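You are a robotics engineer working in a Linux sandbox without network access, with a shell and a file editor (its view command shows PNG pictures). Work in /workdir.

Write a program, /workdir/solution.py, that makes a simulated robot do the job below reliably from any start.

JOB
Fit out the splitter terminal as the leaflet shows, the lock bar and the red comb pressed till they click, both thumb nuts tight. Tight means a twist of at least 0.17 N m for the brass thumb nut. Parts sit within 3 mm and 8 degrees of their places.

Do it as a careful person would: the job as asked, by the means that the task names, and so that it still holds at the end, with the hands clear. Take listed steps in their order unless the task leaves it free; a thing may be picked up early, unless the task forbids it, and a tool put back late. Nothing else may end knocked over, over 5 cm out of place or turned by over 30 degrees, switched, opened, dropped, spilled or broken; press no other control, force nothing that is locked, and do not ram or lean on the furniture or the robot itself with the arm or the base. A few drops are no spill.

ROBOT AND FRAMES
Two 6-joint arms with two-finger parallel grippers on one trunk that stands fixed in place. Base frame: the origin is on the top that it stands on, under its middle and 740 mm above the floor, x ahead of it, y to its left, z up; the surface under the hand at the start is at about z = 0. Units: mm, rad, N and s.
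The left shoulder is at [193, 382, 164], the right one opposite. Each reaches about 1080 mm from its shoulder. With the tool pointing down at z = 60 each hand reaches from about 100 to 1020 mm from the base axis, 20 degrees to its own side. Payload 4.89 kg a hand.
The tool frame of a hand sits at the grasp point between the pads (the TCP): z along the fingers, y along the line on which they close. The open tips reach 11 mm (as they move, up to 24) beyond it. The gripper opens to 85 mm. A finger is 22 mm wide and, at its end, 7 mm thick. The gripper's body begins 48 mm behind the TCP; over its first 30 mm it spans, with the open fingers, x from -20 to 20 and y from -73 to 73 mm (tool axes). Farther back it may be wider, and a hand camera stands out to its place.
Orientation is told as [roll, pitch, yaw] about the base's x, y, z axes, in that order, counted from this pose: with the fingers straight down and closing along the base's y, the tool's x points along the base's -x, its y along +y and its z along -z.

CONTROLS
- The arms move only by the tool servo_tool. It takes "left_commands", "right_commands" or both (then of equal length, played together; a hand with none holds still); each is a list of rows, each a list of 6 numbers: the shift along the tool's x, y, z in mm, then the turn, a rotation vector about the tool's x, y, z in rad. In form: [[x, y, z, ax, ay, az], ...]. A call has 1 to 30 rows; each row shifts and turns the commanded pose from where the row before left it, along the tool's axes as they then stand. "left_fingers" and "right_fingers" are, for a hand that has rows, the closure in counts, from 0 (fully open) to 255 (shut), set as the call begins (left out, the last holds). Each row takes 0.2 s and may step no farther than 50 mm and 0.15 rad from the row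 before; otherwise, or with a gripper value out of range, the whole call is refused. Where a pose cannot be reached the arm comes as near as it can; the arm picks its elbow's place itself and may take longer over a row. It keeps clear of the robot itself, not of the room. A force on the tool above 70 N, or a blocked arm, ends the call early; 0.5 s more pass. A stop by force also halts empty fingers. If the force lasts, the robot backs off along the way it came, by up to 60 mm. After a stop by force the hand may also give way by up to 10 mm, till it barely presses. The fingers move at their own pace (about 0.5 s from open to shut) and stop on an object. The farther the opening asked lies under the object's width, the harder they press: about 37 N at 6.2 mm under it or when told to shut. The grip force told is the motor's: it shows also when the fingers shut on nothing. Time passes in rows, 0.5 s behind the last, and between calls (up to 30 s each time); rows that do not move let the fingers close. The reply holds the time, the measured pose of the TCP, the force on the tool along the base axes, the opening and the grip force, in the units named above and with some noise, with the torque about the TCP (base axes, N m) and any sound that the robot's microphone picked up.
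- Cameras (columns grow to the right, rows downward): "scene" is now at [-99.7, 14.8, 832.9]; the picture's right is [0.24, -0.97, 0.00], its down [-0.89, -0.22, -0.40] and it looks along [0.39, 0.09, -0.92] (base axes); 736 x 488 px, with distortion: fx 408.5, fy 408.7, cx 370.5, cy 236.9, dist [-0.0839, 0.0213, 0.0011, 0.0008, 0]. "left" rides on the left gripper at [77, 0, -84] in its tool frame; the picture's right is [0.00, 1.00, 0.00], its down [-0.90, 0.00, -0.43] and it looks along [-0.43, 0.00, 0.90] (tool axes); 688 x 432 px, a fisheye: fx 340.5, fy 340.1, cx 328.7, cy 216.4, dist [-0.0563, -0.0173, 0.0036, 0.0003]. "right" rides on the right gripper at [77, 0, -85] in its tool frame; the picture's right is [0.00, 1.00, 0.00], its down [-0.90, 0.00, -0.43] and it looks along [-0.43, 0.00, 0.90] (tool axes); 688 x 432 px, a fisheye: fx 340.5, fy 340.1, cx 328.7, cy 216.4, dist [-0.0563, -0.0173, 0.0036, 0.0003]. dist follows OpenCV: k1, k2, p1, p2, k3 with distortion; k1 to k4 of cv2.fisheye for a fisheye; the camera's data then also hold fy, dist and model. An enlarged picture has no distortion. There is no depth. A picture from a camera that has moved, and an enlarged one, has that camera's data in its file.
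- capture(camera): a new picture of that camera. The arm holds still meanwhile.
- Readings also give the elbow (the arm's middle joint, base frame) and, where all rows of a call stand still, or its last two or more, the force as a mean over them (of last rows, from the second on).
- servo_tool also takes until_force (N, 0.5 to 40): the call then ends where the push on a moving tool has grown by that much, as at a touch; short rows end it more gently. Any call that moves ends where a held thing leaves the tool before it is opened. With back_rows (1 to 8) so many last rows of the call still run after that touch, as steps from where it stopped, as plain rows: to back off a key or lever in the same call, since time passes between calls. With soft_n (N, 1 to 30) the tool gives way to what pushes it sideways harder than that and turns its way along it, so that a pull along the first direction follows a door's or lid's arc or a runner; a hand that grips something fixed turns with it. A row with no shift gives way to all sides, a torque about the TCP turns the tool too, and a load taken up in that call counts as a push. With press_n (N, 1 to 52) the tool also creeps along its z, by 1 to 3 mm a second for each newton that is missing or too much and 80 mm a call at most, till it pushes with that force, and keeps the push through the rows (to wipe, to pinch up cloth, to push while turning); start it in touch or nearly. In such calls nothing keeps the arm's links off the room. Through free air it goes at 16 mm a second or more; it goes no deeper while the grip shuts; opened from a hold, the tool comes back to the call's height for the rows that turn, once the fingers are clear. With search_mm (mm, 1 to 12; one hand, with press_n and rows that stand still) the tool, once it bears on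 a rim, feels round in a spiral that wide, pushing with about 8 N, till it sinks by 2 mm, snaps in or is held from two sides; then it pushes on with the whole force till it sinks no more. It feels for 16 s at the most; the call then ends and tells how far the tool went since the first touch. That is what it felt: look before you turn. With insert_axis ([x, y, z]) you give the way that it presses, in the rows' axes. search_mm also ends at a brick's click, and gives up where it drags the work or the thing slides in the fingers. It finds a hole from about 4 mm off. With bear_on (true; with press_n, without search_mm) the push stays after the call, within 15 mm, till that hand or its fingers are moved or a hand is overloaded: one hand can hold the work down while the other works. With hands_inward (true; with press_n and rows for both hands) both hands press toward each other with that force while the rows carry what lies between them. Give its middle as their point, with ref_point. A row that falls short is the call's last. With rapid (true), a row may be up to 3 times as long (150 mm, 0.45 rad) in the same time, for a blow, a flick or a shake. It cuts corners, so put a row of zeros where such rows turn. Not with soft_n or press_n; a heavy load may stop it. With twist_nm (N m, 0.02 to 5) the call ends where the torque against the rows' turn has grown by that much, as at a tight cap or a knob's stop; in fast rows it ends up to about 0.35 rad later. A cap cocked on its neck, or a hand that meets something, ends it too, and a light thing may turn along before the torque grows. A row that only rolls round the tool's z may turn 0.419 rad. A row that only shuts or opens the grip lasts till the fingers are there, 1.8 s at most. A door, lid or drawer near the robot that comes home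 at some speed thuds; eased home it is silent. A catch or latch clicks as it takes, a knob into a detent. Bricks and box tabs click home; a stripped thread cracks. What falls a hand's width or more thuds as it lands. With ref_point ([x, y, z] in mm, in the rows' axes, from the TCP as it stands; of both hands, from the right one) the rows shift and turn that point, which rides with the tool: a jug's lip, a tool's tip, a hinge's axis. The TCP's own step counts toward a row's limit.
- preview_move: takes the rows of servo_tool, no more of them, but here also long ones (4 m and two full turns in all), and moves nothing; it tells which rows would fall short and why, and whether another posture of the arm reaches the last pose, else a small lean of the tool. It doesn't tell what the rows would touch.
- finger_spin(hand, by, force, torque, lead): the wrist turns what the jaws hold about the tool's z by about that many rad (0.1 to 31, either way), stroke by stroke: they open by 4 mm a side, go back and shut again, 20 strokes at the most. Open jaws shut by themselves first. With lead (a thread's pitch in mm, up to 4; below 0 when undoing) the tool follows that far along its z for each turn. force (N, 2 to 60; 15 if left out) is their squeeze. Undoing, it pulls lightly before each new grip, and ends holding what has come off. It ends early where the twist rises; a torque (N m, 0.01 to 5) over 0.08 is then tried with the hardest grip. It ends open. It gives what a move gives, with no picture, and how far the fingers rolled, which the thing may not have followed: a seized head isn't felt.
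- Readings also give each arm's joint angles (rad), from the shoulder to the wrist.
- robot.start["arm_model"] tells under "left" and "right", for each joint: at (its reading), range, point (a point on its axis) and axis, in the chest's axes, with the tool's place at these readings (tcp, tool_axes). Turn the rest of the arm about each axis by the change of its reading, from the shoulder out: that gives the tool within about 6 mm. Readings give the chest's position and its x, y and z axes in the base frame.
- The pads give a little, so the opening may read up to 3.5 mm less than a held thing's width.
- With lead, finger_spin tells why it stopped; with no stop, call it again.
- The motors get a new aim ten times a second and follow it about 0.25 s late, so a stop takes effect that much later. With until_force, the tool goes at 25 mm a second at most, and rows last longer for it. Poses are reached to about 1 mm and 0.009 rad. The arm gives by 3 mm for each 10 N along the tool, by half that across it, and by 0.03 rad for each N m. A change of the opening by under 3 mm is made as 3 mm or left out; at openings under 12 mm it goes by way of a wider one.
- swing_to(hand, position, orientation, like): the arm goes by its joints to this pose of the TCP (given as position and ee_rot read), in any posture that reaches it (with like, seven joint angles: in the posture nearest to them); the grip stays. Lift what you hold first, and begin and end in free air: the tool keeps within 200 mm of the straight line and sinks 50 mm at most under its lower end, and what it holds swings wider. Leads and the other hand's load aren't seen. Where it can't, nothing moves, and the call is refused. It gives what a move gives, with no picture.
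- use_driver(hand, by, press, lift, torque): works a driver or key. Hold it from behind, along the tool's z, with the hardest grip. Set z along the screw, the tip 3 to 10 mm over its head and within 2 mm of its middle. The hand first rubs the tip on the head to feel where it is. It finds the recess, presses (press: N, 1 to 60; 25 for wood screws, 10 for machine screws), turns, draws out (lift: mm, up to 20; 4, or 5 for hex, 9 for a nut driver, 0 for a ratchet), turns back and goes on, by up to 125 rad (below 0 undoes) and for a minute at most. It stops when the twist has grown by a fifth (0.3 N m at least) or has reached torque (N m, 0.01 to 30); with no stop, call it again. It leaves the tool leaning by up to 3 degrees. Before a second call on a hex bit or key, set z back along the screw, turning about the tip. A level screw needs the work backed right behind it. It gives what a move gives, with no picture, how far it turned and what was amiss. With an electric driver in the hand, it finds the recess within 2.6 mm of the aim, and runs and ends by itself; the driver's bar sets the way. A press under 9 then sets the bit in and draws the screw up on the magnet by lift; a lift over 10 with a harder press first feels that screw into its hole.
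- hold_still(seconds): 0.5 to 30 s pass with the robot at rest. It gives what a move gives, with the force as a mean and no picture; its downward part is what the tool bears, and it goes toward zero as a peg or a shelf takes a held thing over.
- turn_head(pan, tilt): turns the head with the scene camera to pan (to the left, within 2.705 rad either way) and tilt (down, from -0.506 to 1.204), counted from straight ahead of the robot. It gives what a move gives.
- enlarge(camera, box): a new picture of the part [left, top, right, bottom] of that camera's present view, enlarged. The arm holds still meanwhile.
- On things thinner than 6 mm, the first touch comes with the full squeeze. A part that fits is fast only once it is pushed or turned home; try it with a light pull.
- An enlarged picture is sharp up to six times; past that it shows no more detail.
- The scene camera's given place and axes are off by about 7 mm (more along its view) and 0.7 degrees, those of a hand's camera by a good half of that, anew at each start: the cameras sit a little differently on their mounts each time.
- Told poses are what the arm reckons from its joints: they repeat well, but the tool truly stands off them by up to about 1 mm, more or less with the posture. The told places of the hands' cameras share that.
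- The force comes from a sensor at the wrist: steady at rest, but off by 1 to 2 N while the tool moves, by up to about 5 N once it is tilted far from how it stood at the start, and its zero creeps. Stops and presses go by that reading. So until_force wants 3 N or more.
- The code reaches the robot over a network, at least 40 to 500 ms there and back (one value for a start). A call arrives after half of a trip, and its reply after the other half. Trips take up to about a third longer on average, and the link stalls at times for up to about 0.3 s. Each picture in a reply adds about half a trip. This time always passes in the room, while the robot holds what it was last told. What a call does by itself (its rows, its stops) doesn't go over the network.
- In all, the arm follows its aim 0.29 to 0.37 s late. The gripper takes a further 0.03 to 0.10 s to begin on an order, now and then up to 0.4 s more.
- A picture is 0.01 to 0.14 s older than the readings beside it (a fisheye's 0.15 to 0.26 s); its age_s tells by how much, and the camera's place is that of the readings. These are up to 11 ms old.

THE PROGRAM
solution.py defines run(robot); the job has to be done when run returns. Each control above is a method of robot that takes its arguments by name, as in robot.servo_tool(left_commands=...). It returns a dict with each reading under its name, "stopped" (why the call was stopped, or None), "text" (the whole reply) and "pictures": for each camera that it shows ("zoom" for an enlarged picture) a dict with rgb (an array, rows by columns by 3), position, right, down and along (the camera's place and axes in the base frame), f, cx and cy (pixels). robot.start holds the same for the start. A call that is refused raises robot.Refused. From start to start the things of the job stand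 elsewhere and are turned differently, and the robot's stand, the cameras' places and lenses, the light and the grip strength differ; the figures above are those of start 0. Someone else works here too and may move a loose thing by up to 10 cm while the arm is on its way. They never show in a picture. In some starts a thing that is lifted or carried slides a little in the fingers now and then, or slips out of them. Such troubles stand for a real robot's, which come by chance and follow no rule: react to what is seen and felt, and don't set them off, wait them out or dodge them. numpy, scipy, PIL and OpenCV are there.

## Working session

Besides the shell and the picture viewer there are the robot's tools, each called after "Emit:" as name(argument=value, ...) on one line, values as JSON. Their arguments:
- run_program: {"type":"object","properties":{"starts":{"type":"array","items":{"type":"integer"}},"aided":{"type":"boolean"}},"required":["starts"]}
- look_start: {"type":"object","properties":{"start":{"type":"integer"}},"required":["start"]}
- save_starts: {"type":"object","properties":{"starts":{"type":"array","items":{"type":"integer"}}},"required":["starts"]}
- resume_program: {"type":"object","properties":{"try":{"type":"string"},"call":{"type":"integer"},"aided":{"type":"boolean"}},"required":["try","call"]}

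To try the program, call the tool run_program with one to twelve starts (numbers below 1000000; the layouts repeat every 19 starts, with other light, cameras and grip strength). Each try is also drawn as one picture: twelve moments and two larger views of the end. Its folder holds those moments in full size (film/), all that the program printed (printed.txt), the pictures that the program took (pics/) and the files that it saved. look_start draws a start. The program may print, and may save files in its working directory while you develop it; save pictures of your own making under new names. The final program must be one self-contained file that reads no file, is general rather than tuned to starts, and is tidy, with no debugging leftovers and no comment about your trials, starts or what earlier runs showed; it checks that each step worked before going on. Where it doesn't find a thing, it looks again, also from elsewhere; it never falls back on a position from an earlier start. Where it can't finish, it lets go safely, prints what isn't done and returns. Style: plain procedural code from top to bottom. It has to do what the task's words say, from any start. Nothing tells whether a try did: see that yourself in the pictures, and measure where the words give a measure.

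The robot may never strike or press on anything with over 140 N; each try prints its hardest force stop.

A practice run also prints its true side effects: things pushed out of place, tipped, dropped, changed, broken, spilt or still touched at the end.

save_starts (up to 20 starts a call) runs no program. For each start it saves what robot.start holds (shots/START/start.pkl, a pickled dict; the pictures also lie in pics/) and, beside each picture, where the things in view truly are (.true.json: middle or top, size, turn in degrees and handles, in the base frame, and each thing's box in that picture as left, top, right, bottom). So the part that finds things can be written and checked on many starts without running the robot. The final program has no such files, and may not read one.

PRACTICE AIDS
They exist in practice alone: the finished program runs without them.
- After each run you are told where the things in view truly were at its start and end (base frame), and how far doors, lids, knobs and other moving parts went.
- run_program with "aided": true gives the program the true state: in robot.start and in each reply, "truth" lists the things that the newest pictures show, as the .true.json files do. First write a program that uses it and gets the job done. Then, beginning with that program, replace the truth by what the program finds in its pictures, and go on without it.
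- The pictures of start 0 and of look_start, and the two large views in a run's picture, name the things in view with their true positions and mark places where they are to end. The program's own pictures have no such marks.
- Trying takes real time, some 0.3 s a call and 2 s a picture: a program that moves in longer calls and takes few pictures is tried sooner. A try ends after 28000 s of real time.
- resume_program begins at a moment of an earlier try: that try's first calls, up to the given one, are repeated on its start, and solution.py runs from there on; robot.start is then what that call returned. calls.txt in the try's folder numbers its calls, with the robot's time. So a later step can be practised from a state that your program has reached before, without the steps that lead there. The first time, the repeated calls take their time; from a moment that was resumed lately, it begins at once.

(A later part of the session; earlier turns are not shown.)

View /workdir/v/a.png

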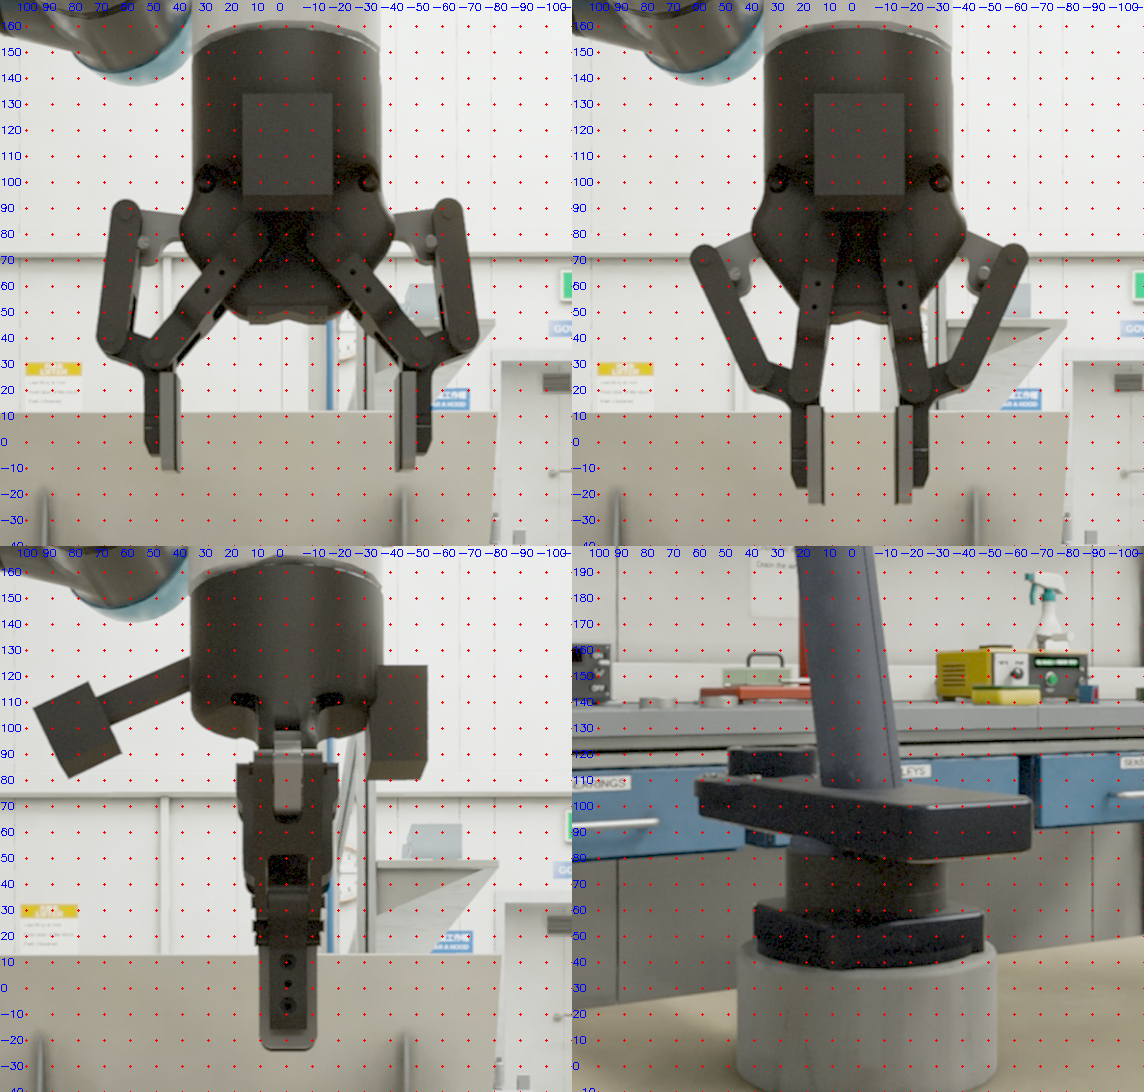

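```bash
cd /workdir; ls; ls tools meas runs; wc -l tools/*.py; cat tools/geo.py tools/mv.py
```

```text
exp.py
meas
pics
runs
shots
solution.py
src
start0
tools
v
meas:
bar0.pkl
bar1.pkl
cass0.pkl
cass1.pkl
comb0.pkl
comb1.pkl
cover0.pkl
cover1.pkl
drum0.pkl
drum1.pkl
endpost0.pkl
endpost1.pkl
fing0.pkl
fing1.pkl
fing2.pkl
fing3.pkl
fing4.pkl
fing5.pkl
green0.pkl
green1.pkl
grom0.pkl
grom1.pkl
h1.pk
h2.pk
h3.pk
mast0.pkl
notch0.pkl
notch1.pkl
nut0.pkl
nut1.pkl
peg0.pkl
peg1.pkl
post0.pkl
post1.pkl
probe.pk
side0.pkl
side1.pkl
side2.pkl
spacer0.pkl
spacer1.pkl
split0.pkl
split1.pkl
stud0.pkl
stud1.pkl

runs:
002_start0
003_start0
004_start0
005_start0
006_start0
007_start1
008_start0

tools:
dims.py
fit0.py
geo.py
h1.py
h2.py
h3.py
mont.py
mv.py
p1.py
pm.py
truth.py
  105 tools/dims.py
   92 tools/fit0.py
   36 tools/geo.py
   12 tools/h1.py
   27 tools/h2.py
   19 tools/h3.py
    9 tools/mont.py
   37 tools/mv.py
   14 tools/p1.py
   10 tools/pm.py
    7 tools/truth.py
  368 total
import numpy as np, cv2, json
from scipy.spatial.transform import Rotation as Rot
DOWN=np.diag([-1.,1.,-1.])
def pose(p,R=np.eye(3)):
    T=np.eye(4);T[:3,:3]=R;T[:3,3]=p;return T
def rotz(a): return Rot.from_rotvec([0,0,a]).as_matrix()
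def rv(v): return Rot.from_rotvec(v).as_matrix()
def inv(T): return pose(-T[:3,:3].T@T[:3,3],T[:3,:3].T)
def app(T,P): return np.asarray(P)@T[:3,:3].T+T[:3,3]
def tool(r,h): return pose(r[h+'_position'],Rot.from_euler('xyz',r[h+'_ee_rot']).as_matrix()@DOWN)
def campose(p):
    R=np.array([p['right'],p['down'],p['along']],float).T
    u,_,vt=np.linalg.svd(R); return pose(p['position'],u@vt)
def projc(p,C):
    C=np.asarray(C,float); z=np.maximum(C[...,2],1e-6); x=C[...,0]/z; y=C[...,1]/z
    m=p.get('model')
    if m=='fisheye':
        r=np.hypot(C[...,0],C[...,1])+1e-9; t=np.arctan2(r,C[...,2]); k=p['dist']; t2=t*t
        s=t*(1+t2*(k[0]+t2*(k[1]+t2*(k[2]+t2*k[3]))))/r; x=C[...,0]*s;y=C[...,1]*s
    elif m=='radial':
        k1,k2,p1,p2,k3=p['dist']; r2=x*x+y*y; s=1+r2*(k1+r2*(k2+r2*k3))
        x,y=x*s+2*p1*x*y+p2*(r2+2*x*x), y*s+p1*(r2+2*y*y)+2*p2*x*y
    return np.stack([p['f']*x+p['cx'],p.get('fy',p['f'])*y+p['cy']],-1)
def proj(p,P,T=None): return projc(p,app(inv(campose(p) if T is None else T),P))
def raysc(p,uv):
    uv=np.asarray(uv,float).reshape(-1,1,2); K=np.array([[p['f'],0,p['cx']],[0,p.get('fy',p['f']),p['cy']],[0,0,1]])
    m=p.get('model')
    if m=='fisheye': n=cv2.fisheye.undistortPoints(uv,K,np.array(p['dist'],float))
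    else: n=cv2.undistortPoints(uv,K,np.array(p['dist'],float) if m else None)
    return np.c_[n.reshape(-1,2),np.ones(len(n))]
def back(p,uv,z=0,T=None):
    T=campose(p) if T is None else T
    d=raysc(p,uv)@T[:3,:3].T; return T[:3,3]+d*((z-T[2,3])/d[:,2])[:,None]
def load(f):
    f=f.replace('.png','').replace('.json','')
    p=json.load(open(f+'.json')); p['rgb']=cv2.imread(f+'.png')[...,::-1].copy(); return p
def rows_to(A,B,step=45,turn=0.14):
    w=Rot.from_matrix(A[:3,:3].T@B[:3,:3]).as_rotvec()
    n=max(1,int(np.ceil(max(np.linalg.norm(B[:3,3]-A[:3,3])/step,np.linalg.norm(w)/turn))))
    out=[];R=A[:3,:3]
    for i in range(n):
        out.append([*map(float,R.T@(B[:3,3]-A[:3,3])/n),*map(float,w/n)]); R=R@rv(w/n)
    return out
def down(x,y,z,yaw=0,pitch=0,roll=0): return pose([x,y,z],rotz(np.radians(yaw))@rv([np.radians(roll),0,0])@rv([0,np.radians(pitch),0])@DOWN)
class S: pass
def init(robot):
    S.robot=robot;S.r=robot.start;S.cmd={h:tool(S.r,h) for h in('left','right')}
    np.set_printoptions(precision=2,suppress=True,linewidth=160)
def go(h,B,fingers=None,tail=0,quiet=False,step=45,**k):
    rows=rows_to(S.cmd[h],B,step)+[[0]*6]*tail
    if fingers is not None: k[h+'_fingers']=fingers
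    for i in range(0,len(rows),30):
        S.r=S.robot.servo_tool(**{h+'_commands':rows[i:i+30]},**k)
    S.cmd[h]=B
    if not quiet: rep(h)
    T=tool(S.r,h)
    if np.linalg.norm(T[:3,3]-B[:3,3])>4 or np.abs(T[:3,:3]-B[:3,:3]).max()>.03:
        print('SHORT',[l for l in S.r['text'].split('\n') if not l.startswith(('left_','right_','chest','head','time'))]); S.cmd[h]=T
def rep(h):
    T=tool(S.r,h);B=S.cmd[h]
    print(h,S.r['time_s'],B[:3,3],'err',T[:3,3]-B[:3,3],1000*Rot.from_matrix(T[:3,:3]@B[:3,:3].T).as_rotvec(),'F',S.r[h+'_force'],S.r[h+'_gripper_width'],S.r['stopped'])
def zoom(h,P,rad,tag=None):
    p=S.robot.start['pictures'][h]
    C=tool(S.r,h)@inv(tool(S.robot.start,h))@campose(p)
    d=np.array([[i,j,k] for i in(-1,1) for j in(-1,1) for k in (-.3,.3)])*rad*.75
    uv=proj(p,np.array(P)+d,C); c=(uv.min(0)+uv.max(0))/2; s=max(np.ptp(uv,axis=0).max()/2,20)
    b=np.r_[c-s,c+s].clip(0,[688,432,688,432])
    r=S.robot.enlarge(camera=h,box=[int(v) for v in b]); z=r['pictures']['zoom']; z['tool']=tool(S.r,h); z['hand']=h; z['P']=P
    if tag: pickle.dump(z,open(tag+'.pkl','wb'))
    return z
def view(h,P,yaw,z,ahead,rad,tag):
    a=np.radians(yaw); go(h,down(P[0]+ahead*np.cos(a),P[1]+ahead*np.sin(a),z,yaw),tail=2,quiet=True); rep(h); zoom(h,P,rad,tag)
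import pickle
```

```bash
cd /workdir; cat tools/fit0.py tools/dims.py tools/truth.py
```

```text
from geo import *
from scipy.spatial import ConvexHull
def rect(x0,x1,y0,y1,z): return [(x0,y0,z),(x1,y0,z),(x1,y1,z),(x0,y1,z)]
def ring(x,y,r,z,n=32):
    a=np.arange(n)*2*np.pi/n; return [*zip(x+r*np.cos(a),y+r*np.sin(a),[z]*n)]
def box(x0,x1,y0,y1,z0,z1): return rect(x0,x1,y0,y1,z0)+rect(x0,x1,y0,y1,z1)
def mirror(L,sx=1,sy=1): return [np.array(p)*(sx,sy,1) for p in L]
def both(L): return [*L,*mirror(L,1,-1)]
def four(L): return both([*L,*mirror(L,-1,1)])
def verts(solids,marks=()): return np.vstack([*solids,*marks]).astype(float)
def shape(solids,marks=()):
    E=[];N=[];own=[];planes=[];o=0
    for k,s in enumerate(solids):
        h=ConvexHull(s); planes.append(np.unique(h.equations.round(6),axis=0))
        for f,(tri,nb) in enumerate(zip(h.simplices,h.neighbors)):
            for c,g in enumerate(nb):
                a,b=h.equations[f,:3],h.equations[g,:3]
                if g>f and a@b<.9999: E.append(np.delete(tri,c)+o);N.append((a,b));own.append(k)
        o+=len(s)
    for m in marks:
        for i in range(len(m)): E.append((o+i,o+(i+1)%len(m)));N.append(((0,0,1),(0,0,-1)));own.append(-1)
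        o+=len(m)
    return dict(V=verts(solids,marks),E=np.array(E),N=np.array(N,float),own=np.array(own),planes=planes)
def blocked(planes,eye,P,gap):
    num=-(planes[:,:3]@eye+planes[:,3]-gap); den=(P-eye)@planes[:,:3].T
    t=num/np.where(np.abs(den)<1e-9,1e-9,den)
    return np.maximum(np.where(den<0,t,-1e9).max(1),0)<np.minimum(np.where(den>=0,t,1e9).min(1),1)
def samples(m,p,M,px=6,hide=()):
    eye=inv(M)[:3,3];A=m['V'][m['E'][:,0]];B=m['V'][m['E'][:,1]]
    face=np.einsum('ijk,ik->ij',m['N'],eye-A)>0; sharp=np.einsum('ij,ij->i',m['N'][:,0],m['N'][:,1])<.9
    use=np.flatnonzero(np.where(sharp,face.any(1),face[:,0]!=face[:,1]))
    L=np.linalg.norm(B-A,axis=1)[use]*p['f']/np.linalg.norm((A+B)[use]/2-eye,axis=1)
    n=np.maximum(1,L/px).astype(int); e=np.repeat(use,n); t=np.concatenate([(np.arange(k)+.5)/k for k in n]); w=np.repeat(np.minimum(1,L/px),n)
    P=A[e]+t[:,None]*(B-A)[e]; C=app(M,P); uv=projc(p,C); H,W=p['rgb'].shape[:2]
    ok=(C[:,2]>10)&(uv>4).all(1)&(uv<(W-5,H-5)).all(1)
    e,t,w,P,C=e[ok],t[ok],w[ok],P[ok],C[ok]; ok=np.ones(len(P),bool)
    for k,pl in enumerate(m['planes']): ok&=~blocked(pl,eye,P,.02 ) |(m['own'][e]==k)|((m['own'][e]<0)&~blocked(pl,eye,P,-.05))
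    for pl,Q in hide: ok&=~blocked(pl,inv(Q)[:3,3],app(inv(Q),C),0)
    return m['E'][e[ok]],t[ok],w[ok]
def at(V,e,t): return V[e[:,0]]+t[:,None]*(V[e[:,1]]-V[e[:,0]])
def prep(p,s):
    k=('blur',s)
    if k not in p: p[k]=cv2.GaussianBlur(np.sqrt(p['rgb'].astype(np.float32)+4),(0,0),s)
    return p[k]
def seek(p,uv,n,reach):
    s=.8 if reach<4 else 1.3 if reach<12 else 2.5; img=prep(p,s); st=s*.6
    d=np.arange(-int(reach/st)-2,int(reach/st)+3)*st; tg=n[:,::-1]*(1,-1); prof=0
    for a in(-2,0,2):
        g=(uv[:,None]+d[None,:,None]*n[:,None]+a*tg[:,None]).astype(np.float32)
        prof=prof+cv2.remap(img,g[...,0],g[...,1],cv2.INTER_LINEAR,borderMode=cv2.BORDER_REPLICATE)/3
    g=np.linalg.norm(prof[:,2:]-prof[:,:-2],axis=2); l,c,r=g[:,:-2],g[:,1:-1],g[:,2:]; d=d[2:-2]
    sc=np.where((c>=l)&(c>r),c,0)*np.exp(-(d/reach)**2); k=sc.argmax(1); i=np.arange(len(k))
    l,c,r=l[i,k],c[i,k],r[i,k]
    return d[k]+st*np.clip(.5*(l-r)/np.minimum(l-2*c+r,-1e-6),-.5,.5), np.where(sc[i,k]>0,c,0)
def measure(m,p,M,reach,hide=(),px=6):
    e,t,w=samples(m,p,M,px,hide); P=at(m['V'],e,t); uv=projc(p,app(M,P))
    tg=projc(p,app(M,at(m['V'],e,t+.01)))-uv; tg/=np.linalg.norm(tg,axis=1)[:,None]+1e-12; n=tg[:,::-1]*(1,-1)
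    d,g=seek(p,uv,n,reach)
    return dict(e=e,t=t,P=P,uv=uv+d[:,None]*n,n=n,d=d,w=w*np.clip((g-.15)/.8,0,1),w0=w,at=uv)
def twist(v): return pose(v[:3],rv(v[3:]))
def fit(m,p,M,sig,reaches,hide=()):
    sig=np.array(sig,float);x=np.zeros(6);M0=M
    for reach in reaches:
        o=measure(m,p,M,reach,hide)
        res=lambda v:((projc(p,app(M0@twist(v),o['P']))-o['uv'])*o['n']).sum(1)
        J=np.array([(res(x+h)-res(x))/h.sum() for h in np.diag([.01]*3+[1e-4]*3)]).T*sig; r0=res(x); dx=np.zeros(6)
        for c in (1,.6,.4,.3):
            w=o['w']/(1+((r0+J@dx)/(c*reach*.7))**2)**2/(.35*reach)**2/4
            dx=-np.linalg.solve(J.T@(J*w[:,None])+np.eye(6),J.T@(w*r0)+x/sig)
        x=x+dx*sig;M=M0@twist(x)
    r=r0+J@dx
    return M,(o['w']*(np.abs(r)<1)).sum()/o['w0'].sum()
def draw(m,p,M,hide=(),g=.6,sc=1,reach=2.5):
    im=(255*(p['rgb'][...,::-1]/255.)**g).astype(np.uint8); im=cv2.resize(im,None,fx=sc,fy=sc,interpolation=cv2.INTER_CUBIC)
    o=measure(m,p,M,reach,hide,px=4)
    for (u,v),d,w in zip(o['at'],o['d'],o['w']/o['w0']): cv2.circle(im,(int(((u+.5)*sc-.5)*16),int(((v+.5)*sc-.5)*16)),12,(0,255,0) if abs(d)<1 and w>.2 else (0,0,255),-1,cv2.LINE_AA,4)
    return im
def sheet(ims,cols,name,size=None):
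    if size: ims=[cv2.resize(i,(size,int(size*i.shape[0]/i.shape[1])),interpolation=cv2.INTER_AREA) for i in ims]
    h=max(i.shape[0] for i in ims);w=max(i.shape[1] for i in ims);M=np.zeros((h*((len(ims)+cols-1)//cols),w*cols,3),np.uint8)
    for k,i in enumerate(ims): M[h*(k//cols):h*(k//cols)+i.shape[0],w*(k%cols):w*(k%cols)+i.shape[1]]=i
    cv2.imwrite(name,M)
def ortho(p,T,x0,x1,y0,y1,z,s,cam=None,grid=10,g=.6):
    X,Y=np.meshgrid(np.arange(x1,x0,-1/s),np.arange(y1,y0,-1/s),indexing='ij')
    uv=proj(p,app(T,np.stack([X,Y,X*0+z],-1)),cam).astype(np.float32)
    im=cv2.remap(p['rgb'][...,::-1].copy(),uv[...,0],uv[...,1],cv2.INTER_CUBIC); im=(255*(im/255.)**g).astype(np.uint8)
    if grid:
        for x in np.arange(np.ceil(x0/grid)*grid,x1,grid):
            for y in np.arange(np.ceil(y0/grid)*grid,y1,grid): cv2.circle(im,(int(round((y1-y)*s)),int(round((x1-x)*s))),1,(0,0,255),-1)
            cv2.putText(im,'%g'%x,(0,int((x1-x)*s)+3),0,.35,(255,0,0))
        for y in np.arange(np.ceil(y0/grid)*grid,y1,grid): cv2.putText(im,'%g'%y,(int((y1-y)*s)-10,10),0,.35,(255,0,0))
    return im
from fit0 import *
import glob,pickle
from types import SimpleNamespace as NS
def joint(build,D,free,pics,Ms,reaches,sigp=(5,5,5,.03,.03,.03),sd=3,fixpose=False):
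    """fit dims and per-view poses"""
    D=dict(D);Ms=list(Ms)
    for reach in reaches:
        m=shape(*build(NS(**D))); dV=[(verts(*build(NS(**{**D,k:D[k]+.01})))-m['V'])/.01 for k in free]
        n=len(free);N=n+6*len(pics);rows=[]
        for i,(p,M) in enumerate(zip(pics,Ms)):
            o=measure(m,p,M,reach*p.get('rs',1),hide=p.get('hide',()))
            f=lambda P,v=np.zeros(6):((projc(p,app(M@twist(v),P))-o['uv'])*o['n']).sum(1)
            r=f(o['P']);J=np.zeros((len(r),N))
            for k in range(n): J[:,k]=(f(o['P']+.01*at(dV[k],o['e'],o['t']))-r)/.01
            for k,h in enumerate(np.diag([.01]*3+[1e-4]*3)): J[:,n+6*i+k]=(f(o['P'],h)-r)/h.sum()
            rows.append((J/p.get('rs',1),r/p.get('rs',1),o['w']))
        J,r,w0=[np.concatenate(x) for x in zip(*rows)];dx=np.zeros(N);pr=np.diag(1/np.r_[[sd]*n,list(sigp)*len(pics)]**2)
        for c in(1,.6,.4,.3):
            w=w0/(1+((r+J@dx)/(c*reach*.7))**2)**2/(.35*reach)**2/4
            A=J.T@(J*w[:,None])+pr;dx=-np.linalg.solve(A,J.T@(w*r))
        for k in range(n): D[free[k]]+=dx[k]
        Ms=[M@twist(dx[n+6*i:n+6*i+6]) for i,M in enumerate(Ms)]
    s=np.sqrt(np.diag(np.linalg.inv(A)))
    print(' '.join('%s=%.2f(%.2f)'%(k,D[k],s[i]) for i,k in enumerate(free)), 'inl %.2f'%((w0*(np.abs(r+J@dx)<1)).sum()/w0.sum()))
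    return D,Ms
def cone(x,y,r,z0,z1,c,h=None): return ring(x,y,r,z0)+ring(x,y,r,z1-(h or c))+ring(x,y,r-c,z1)
def housing(d):
    S=both([cone(0,d.sy,d.sr,d.fz,d.sz,d.sc),cone(d.px,d.py,d.pr,d.fz,d.pz,d.pc,d.ph),cone(d.rx,d.ny,d.nr,d.tz,d.nz,d.nc)])
    S+=four([rect(d.bx,d.bx+d.bt,d.by0,d.by,d.fz)+rect(d.bx,d.bx+d.bt,d.by0,d.by,d.bz-d.bh)+rect(d.bx+d.bc,d.bx+d.bt,d.by0,d.by,d.bz),
             rect(d.bx0,d.bx+d.bt,d.by,d.by+d.bt,d.fz)+rect(d.bx0,d.bx+d.bt,d.by,d.by+d.bt,d.bz-d.bh)+rect(d.bx0,d.bx+d.bt,d.by+d.bc,d.by+d.bt,d.bz)])
    S+=[box(d.rx-d.rw,d.rx+d.rw,-d.re,d.re,d.fz,d.rz)]
    for k in range(-3,4):
        y0,y1=(k-.5)*d.pitch+d.hw,(k+.5)*d.pitch-d.hw
        a,b=(-d.re if k==-3 else y0+d.el),(d.re if k==3 else y1-d.el)
        S+=[box(d.rx-d.rw,d.rx+d.rw,a,b,d.rz,d.tz)]
        for s in(-1,1):
            for e,i,o in((y0,a,1),(y1,b,-1)):
                if abs(k)==3 and k*o<0: continue
                xo,xi=d.rx+s*d.rw,d.rx+s*d.sw
                S+=[rect(xi,xo,e,i,d.rz)+rect(xi,xo,e,i,d.tz-d.ch)+rect(xi+s*d.cx,xo,e+o*d.cy,i,d.tz)]
    def wall(y0,y1,c0,c1): return rect(d.xb,d.xb+d.wt,y0,y1,d.fz)+rect(d.xb,d.xb+d.wt,y0,y1,d.wz-d.gh)+rect(d.xb+d.wc,d.xb+d.wt-d.wc,y0+c0,y1-c1,d.wz)
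    a=d.gy-d.gw
    S+=both([rect(d.xs,d.xb+d.wt,d.wy,d.wy+d.wt2,d.fz)+rect(d.xs,d.xb+d.wt,d.wy,d.wy+d.wt2,d.wz2),wall(d.gy+d.gw,d.wy,d.gc,0),box(d.xb,d.xb+d.wt,d.gy-d.gw,d.gy+d.gw,d.fz,d.gz)])
    S+=[wall(-a,a,d.gc,d.gc),box(d.xf,d.xf+d.wt3,-d.wy,d.wy,d.fz,d.lz)]
    return S,[]
HD=dict(fz=3,sy=60,sr=3,sz=53,sc=1,px=0,py=110,pr=6,pz=17,pc=2,ph=3,rx=-86,ny=134,nr=2,nz=28,nc=.8,tz=18,bx=23.7,by=40.7,bt=3.3,bz=9,bh=2,bc=1.5,bx0=12,by0=25,rw=5,re=140,rz=9,pitch=44,hw=13.5,el=5,sw=1.7,cx=1.3,cy=1.3,ch=2.5,xf=-117,xb=65,wt=3,wy=141,wz=33,gy=48,gw=9,gc=1.3,gh=2,gz=18,lz=12)
def tipz(w): return 11+np.sqrt(57.1**2-(w/2-4.9)**2)-43
def finger_hide(w,camtool):
    t=tipz(w);S=both([box(-12.5,12.5,w/2-1,w/2+9,t-40,t+1.5),rect(-15,15,w/2+3,w/2+18,t-22)+rect(-20,20,w/2-2,w/2+34,t-50)+rect(-20,20,0,73,-70)])
    return [(ConvexHull(s).equations,camtool) for s in S]
def ba(build,D,free,pics,X,H,dev,reaches,sd=1,sdev=(.3,.3,.3,.001,.001,.001),sX=(3,3,3,.01,.01,.01),sH=(5,5,5,.003,.003,.05),verbose=True):
    D=dict(D);dev=dict(dev);st=sorted({p['st'] for p in pics});n=len(free);N=n+12+6*len(st)
    for s in st: dev.setdefault(s,np.zeros(6))
    for reach in reaches:
        m=shape(*build(NS(**D))); dV=[(verts(*build(NS(**{**D,k:D[k]+.01})))-m['V'])/.01 for k in free]
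        A=np.zeros((N,N));rows=[]
        for p in pics:
            C=campose(p);i=n+12+6*st.index(p['st']);z=np.zeros(6)
            G=lambda a=z,b=z,c=z:inv(C@twist(dev[p['st']]+c)@X@twist(a))@H@twist(b)
            rs=min(max(1,p['f']/600),3) if reach>3 else min(max(1,p['f']/1000),2)
            o=measure(m,p,G(),reach*rs,hide=p.get('hide',()),px=6*rs)
            if len(o['P'])<5: continue
            f=lambda P,M:((projc(p,app(M,P))-o['uv'])*o['n']).sum(1)/rs
            M=G();r=f(o['P'],M);J=np.zeros((len(r),N),np.float32)
            for k in range(n): J[:,k]=(f(o['P']+.01*at(dV[k],o['e'],o['t']),M)-r)/.01
            for k,h in enumerate(np.diag([.01]*3+[1e-4]*3)):
                J[:,n+k]=(f(o['P'],G(a=h))-r)/h.sum();J[:,n+6+k]=(f(o['P'],G(b=h))-r)/h.sum();J[:,i+k]=(f(o['P'],G(c=h))-r)/h.sum()
            rows.append((J,r,o['w']))
        J,r,w0=[np.concatenate(x) for x in zip(*rows)];J=J.astype(float);dx=np.zeros(N);pr=1/np.r_[[sd]*n,sX,sH,list(sdev)*len(st)]**2
        x0=np.r_[np.zeros(n+12),np.concatenate([dev[s] for s in st])]
        for c in(1,.6,.4,.3):
            w=w0/(1+((r+J@dx)/(c*reach*.7))**2)**2/(.35*reach)**2/4
            A=J.T@(J*w[:,None])+np.diag(pr);dx=-np.linalg.solve(A,J.T@(w*r)+pr*x0)
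        for k in range(n): D[free[k]]+=dx[k]
        X=X@twist(dx[n:n+6]);H=H@twist(dx[n+6:n+12])
        for i,s in enumerate(st): dev[s]=dev[s]+dx[n+12+6*i:n+18+6*i]
    s=np.sqrt(np.diag(np.linalg.inv(A)))
    if verbose: print(' '.join('%s=%.2f'%(k,D[k])+('?' if s[i]>.3 else '') for i,k in enumerate(free)), 'inl %.2f'%((w0*(np.abs(r+J@dx)<1)).sum()/w0.sum()))
    for p in pics: p['M']=inv(campose(p)@twist(dev[p['st']])@X)@H
    return D,X,H,dev
def vec(T): return np.r_[T[:3,3],1000*Rot.from_matrix(T[:3,:3]).as_rotvec()].round(2)
def coarse(m,p,M,rad,yaws,hide=()):
    scale=p['f']/np.linalg.norm(M[:3,3]); s=max(1.,scale*.5); img=cv2.GaussianBlur(np.sqrt(p['rgb'].astype(np.float32)+4),(0,0),s)
    gx,gy=cv2.Sobel(img,-1,1,0)*s/8,cv2.Sobel(img,-1,0,1)*s/8; best=(-1,)
    g=np.arange(-rad,rad+.01,.7);off=np.array([(x,y,0) for x in g for y in g]); sh=projc(p,app(M,off))-projc(p,M[:3,3])
    for a in yaws:
        Ma=M@pose([0,0,0],rotz(a));e,t,w=samples(m,p,Ma,scale*2,hide);uv=projc(p,app(Ma,at(m['V'],e,t)))
        tg=projc(p,app(Ma,at(m['V'],e,t+.01)))-uv;tg/=np.linalg.norm(tg,axis=1)[:,None]
        q=(uv[None]+sh[:,None]).astype(np.float32);f=lambda I:cv2.remap(I,q[...,0],q[...,1],cv2.INTER_LINEAR)
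        sc=np.minimum(np.linalg.norm(f(gx)*tg[:,1,None]-f(gy)*tg[:,0,None],axis=2),.8)@w/w.sum();k=sc.argmax()
        if sc[k]>best[0]: best=(sc[k],M@pose(off[k],rotz(a)))
    return best[1]
def sym(a,b,z): return rect(-a,a,-b,b,z)
def cyl(r,z0,z1,x=0): return ring(x,0,r,z0)+ring(x,0,r,z1)
PM=dict(
green=(lambda d:([box(-d.a,d.a,-d.b,d.b,0,d.h),box(d.a,d.e,-d.t,d.t,0,d.h),box(-d.e,-d.a,-d.t,d.t,0,d.h)],[]),dict(b=13.5,a=12.8,h=9.4,e=17.4,t=1.4),(266,648,-1)),
drum=(lambda d:([cyl(d.r,d.z,d.h),cyl(d.r2,0,d.z)],[ring(0,0,d.a,d.h),ring(0,0,d.b,d.h),ring(0,0,d.c,d.h)]),dict(r=26,z=18,h=20,r2=23,a=21,b=10,c=6.5),(399,438,0)),
split=(lambda d:([box(-d.a,d.a,-d.b,d.b,0,d.h)],[sym(d.c,d.e,d.h)]),dict(a=40,b=23,h=14,c=30,e=15),(367,321,76)),
grom=(lambda d:([box(-d.a,d.a,d.t,d.b,0,d.h),box(-d.a,d.a,-d.b,-d.t,0,d.h),box(-d.c,d.c,-d.t,d.t,0,d.h)],[]),dict(a=12,b=7,h=16,t=1.9,c=8.1),(254,320,130)),
bar=(lambda d:([box(-d.a,d.a,-d.b,d.b,0,d.h)],[ring(-d.c,0,d.r,d.h),ring(d.c,0,d.r,d.h)]),dict(a=135,b=6,h=10,c=129,r=2.5),(387,110,-84)),
comb=(lambda d:([box(-d.a,d.a,-d.b,d.b,0,d.z)]+[box(-d.a,d.a,y-d.t,y+d.t,d.z,d.h) for y in np.linspace(-d.b+d.t,d.b-d.t,7)],[]),dict(a=20,b=12,h=8,z=3,t=.6),(134,-35,57)),
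cass=(lambda d:([box(-d.a,d.a,d.b-d.t,d.b,0,d.h),box(-d.a,d.a,-d.b,d.t-d.b,0,d.h),box(d.a-d.t,d.a,d.t-d.b,d.b-d.t,0,d.h),box(-d.a,d.t-d.a,d.t-d.b,d.b-d.t,0,d.h),box(d.t-d.a,d.a-d.t,d.t-d.b,d.b-d.t,0,d.z),cyl(d.r,d.z,d.h2,d.c),cyl(d.r,d.z,d.h2,-d.c)]+four([box(d.p,d.p+d.u,d.q0,d.q+d.u,d.z,d.z2),box(d.p0,d.p,d.q,d.q+d.u,d.z,d.z2)]),[ring(-d.c,0,d.r2,d.h2),ring(d.c,0,d.r2,d.h2)]),dict(a=70,b=28,h=11,t=2.5,z=2,r=7,c=58,h2=11,r2=3.5,p=20.4,q=12.4,u=2.5,q0=7,p0=12,z2=6),(80,-146,-85)),
cover=(lambda d:([box(-d.a,d.a,-d.b,d.b,0,d.z),sym(d.p,d.q,d.z)+sym(d.p,d.q,d.h-d.k)+sym(d.p-d.k,d.q-d.k,d.h)],[ring(-d.c,0,d.r,d.z),ring(d.c,0,d.r,d.z)]),dict(a=70,b=28,z=2,p=12,q=6,h=15,k=1,c=58,r=3.5),(307,-137,-87)),
nut=(lambda d:([cyl(d.r,0,d.h)],[ring(0,0,d.c,d.h)]),dict(r=12.2,h=18,c=3.2),(379,-275,0)),
spacer=(lambda d:([cyl(d.r,0,d.h)],[ring(0,0,d.c,d.h)]),dict(r=8,h=18,c=3.5),(472,-168,0)))
import json
def truth(s):
    T={}
    for c in ['scene','left','right']:
        for t in json.load(open(f'/workdir/shots/{s}/pics/000_{c}.true.json'))['things']:
            T[(t['name'],tuple(t['centre']))]=t
    return [T[k] for k in sorted(T)]
```

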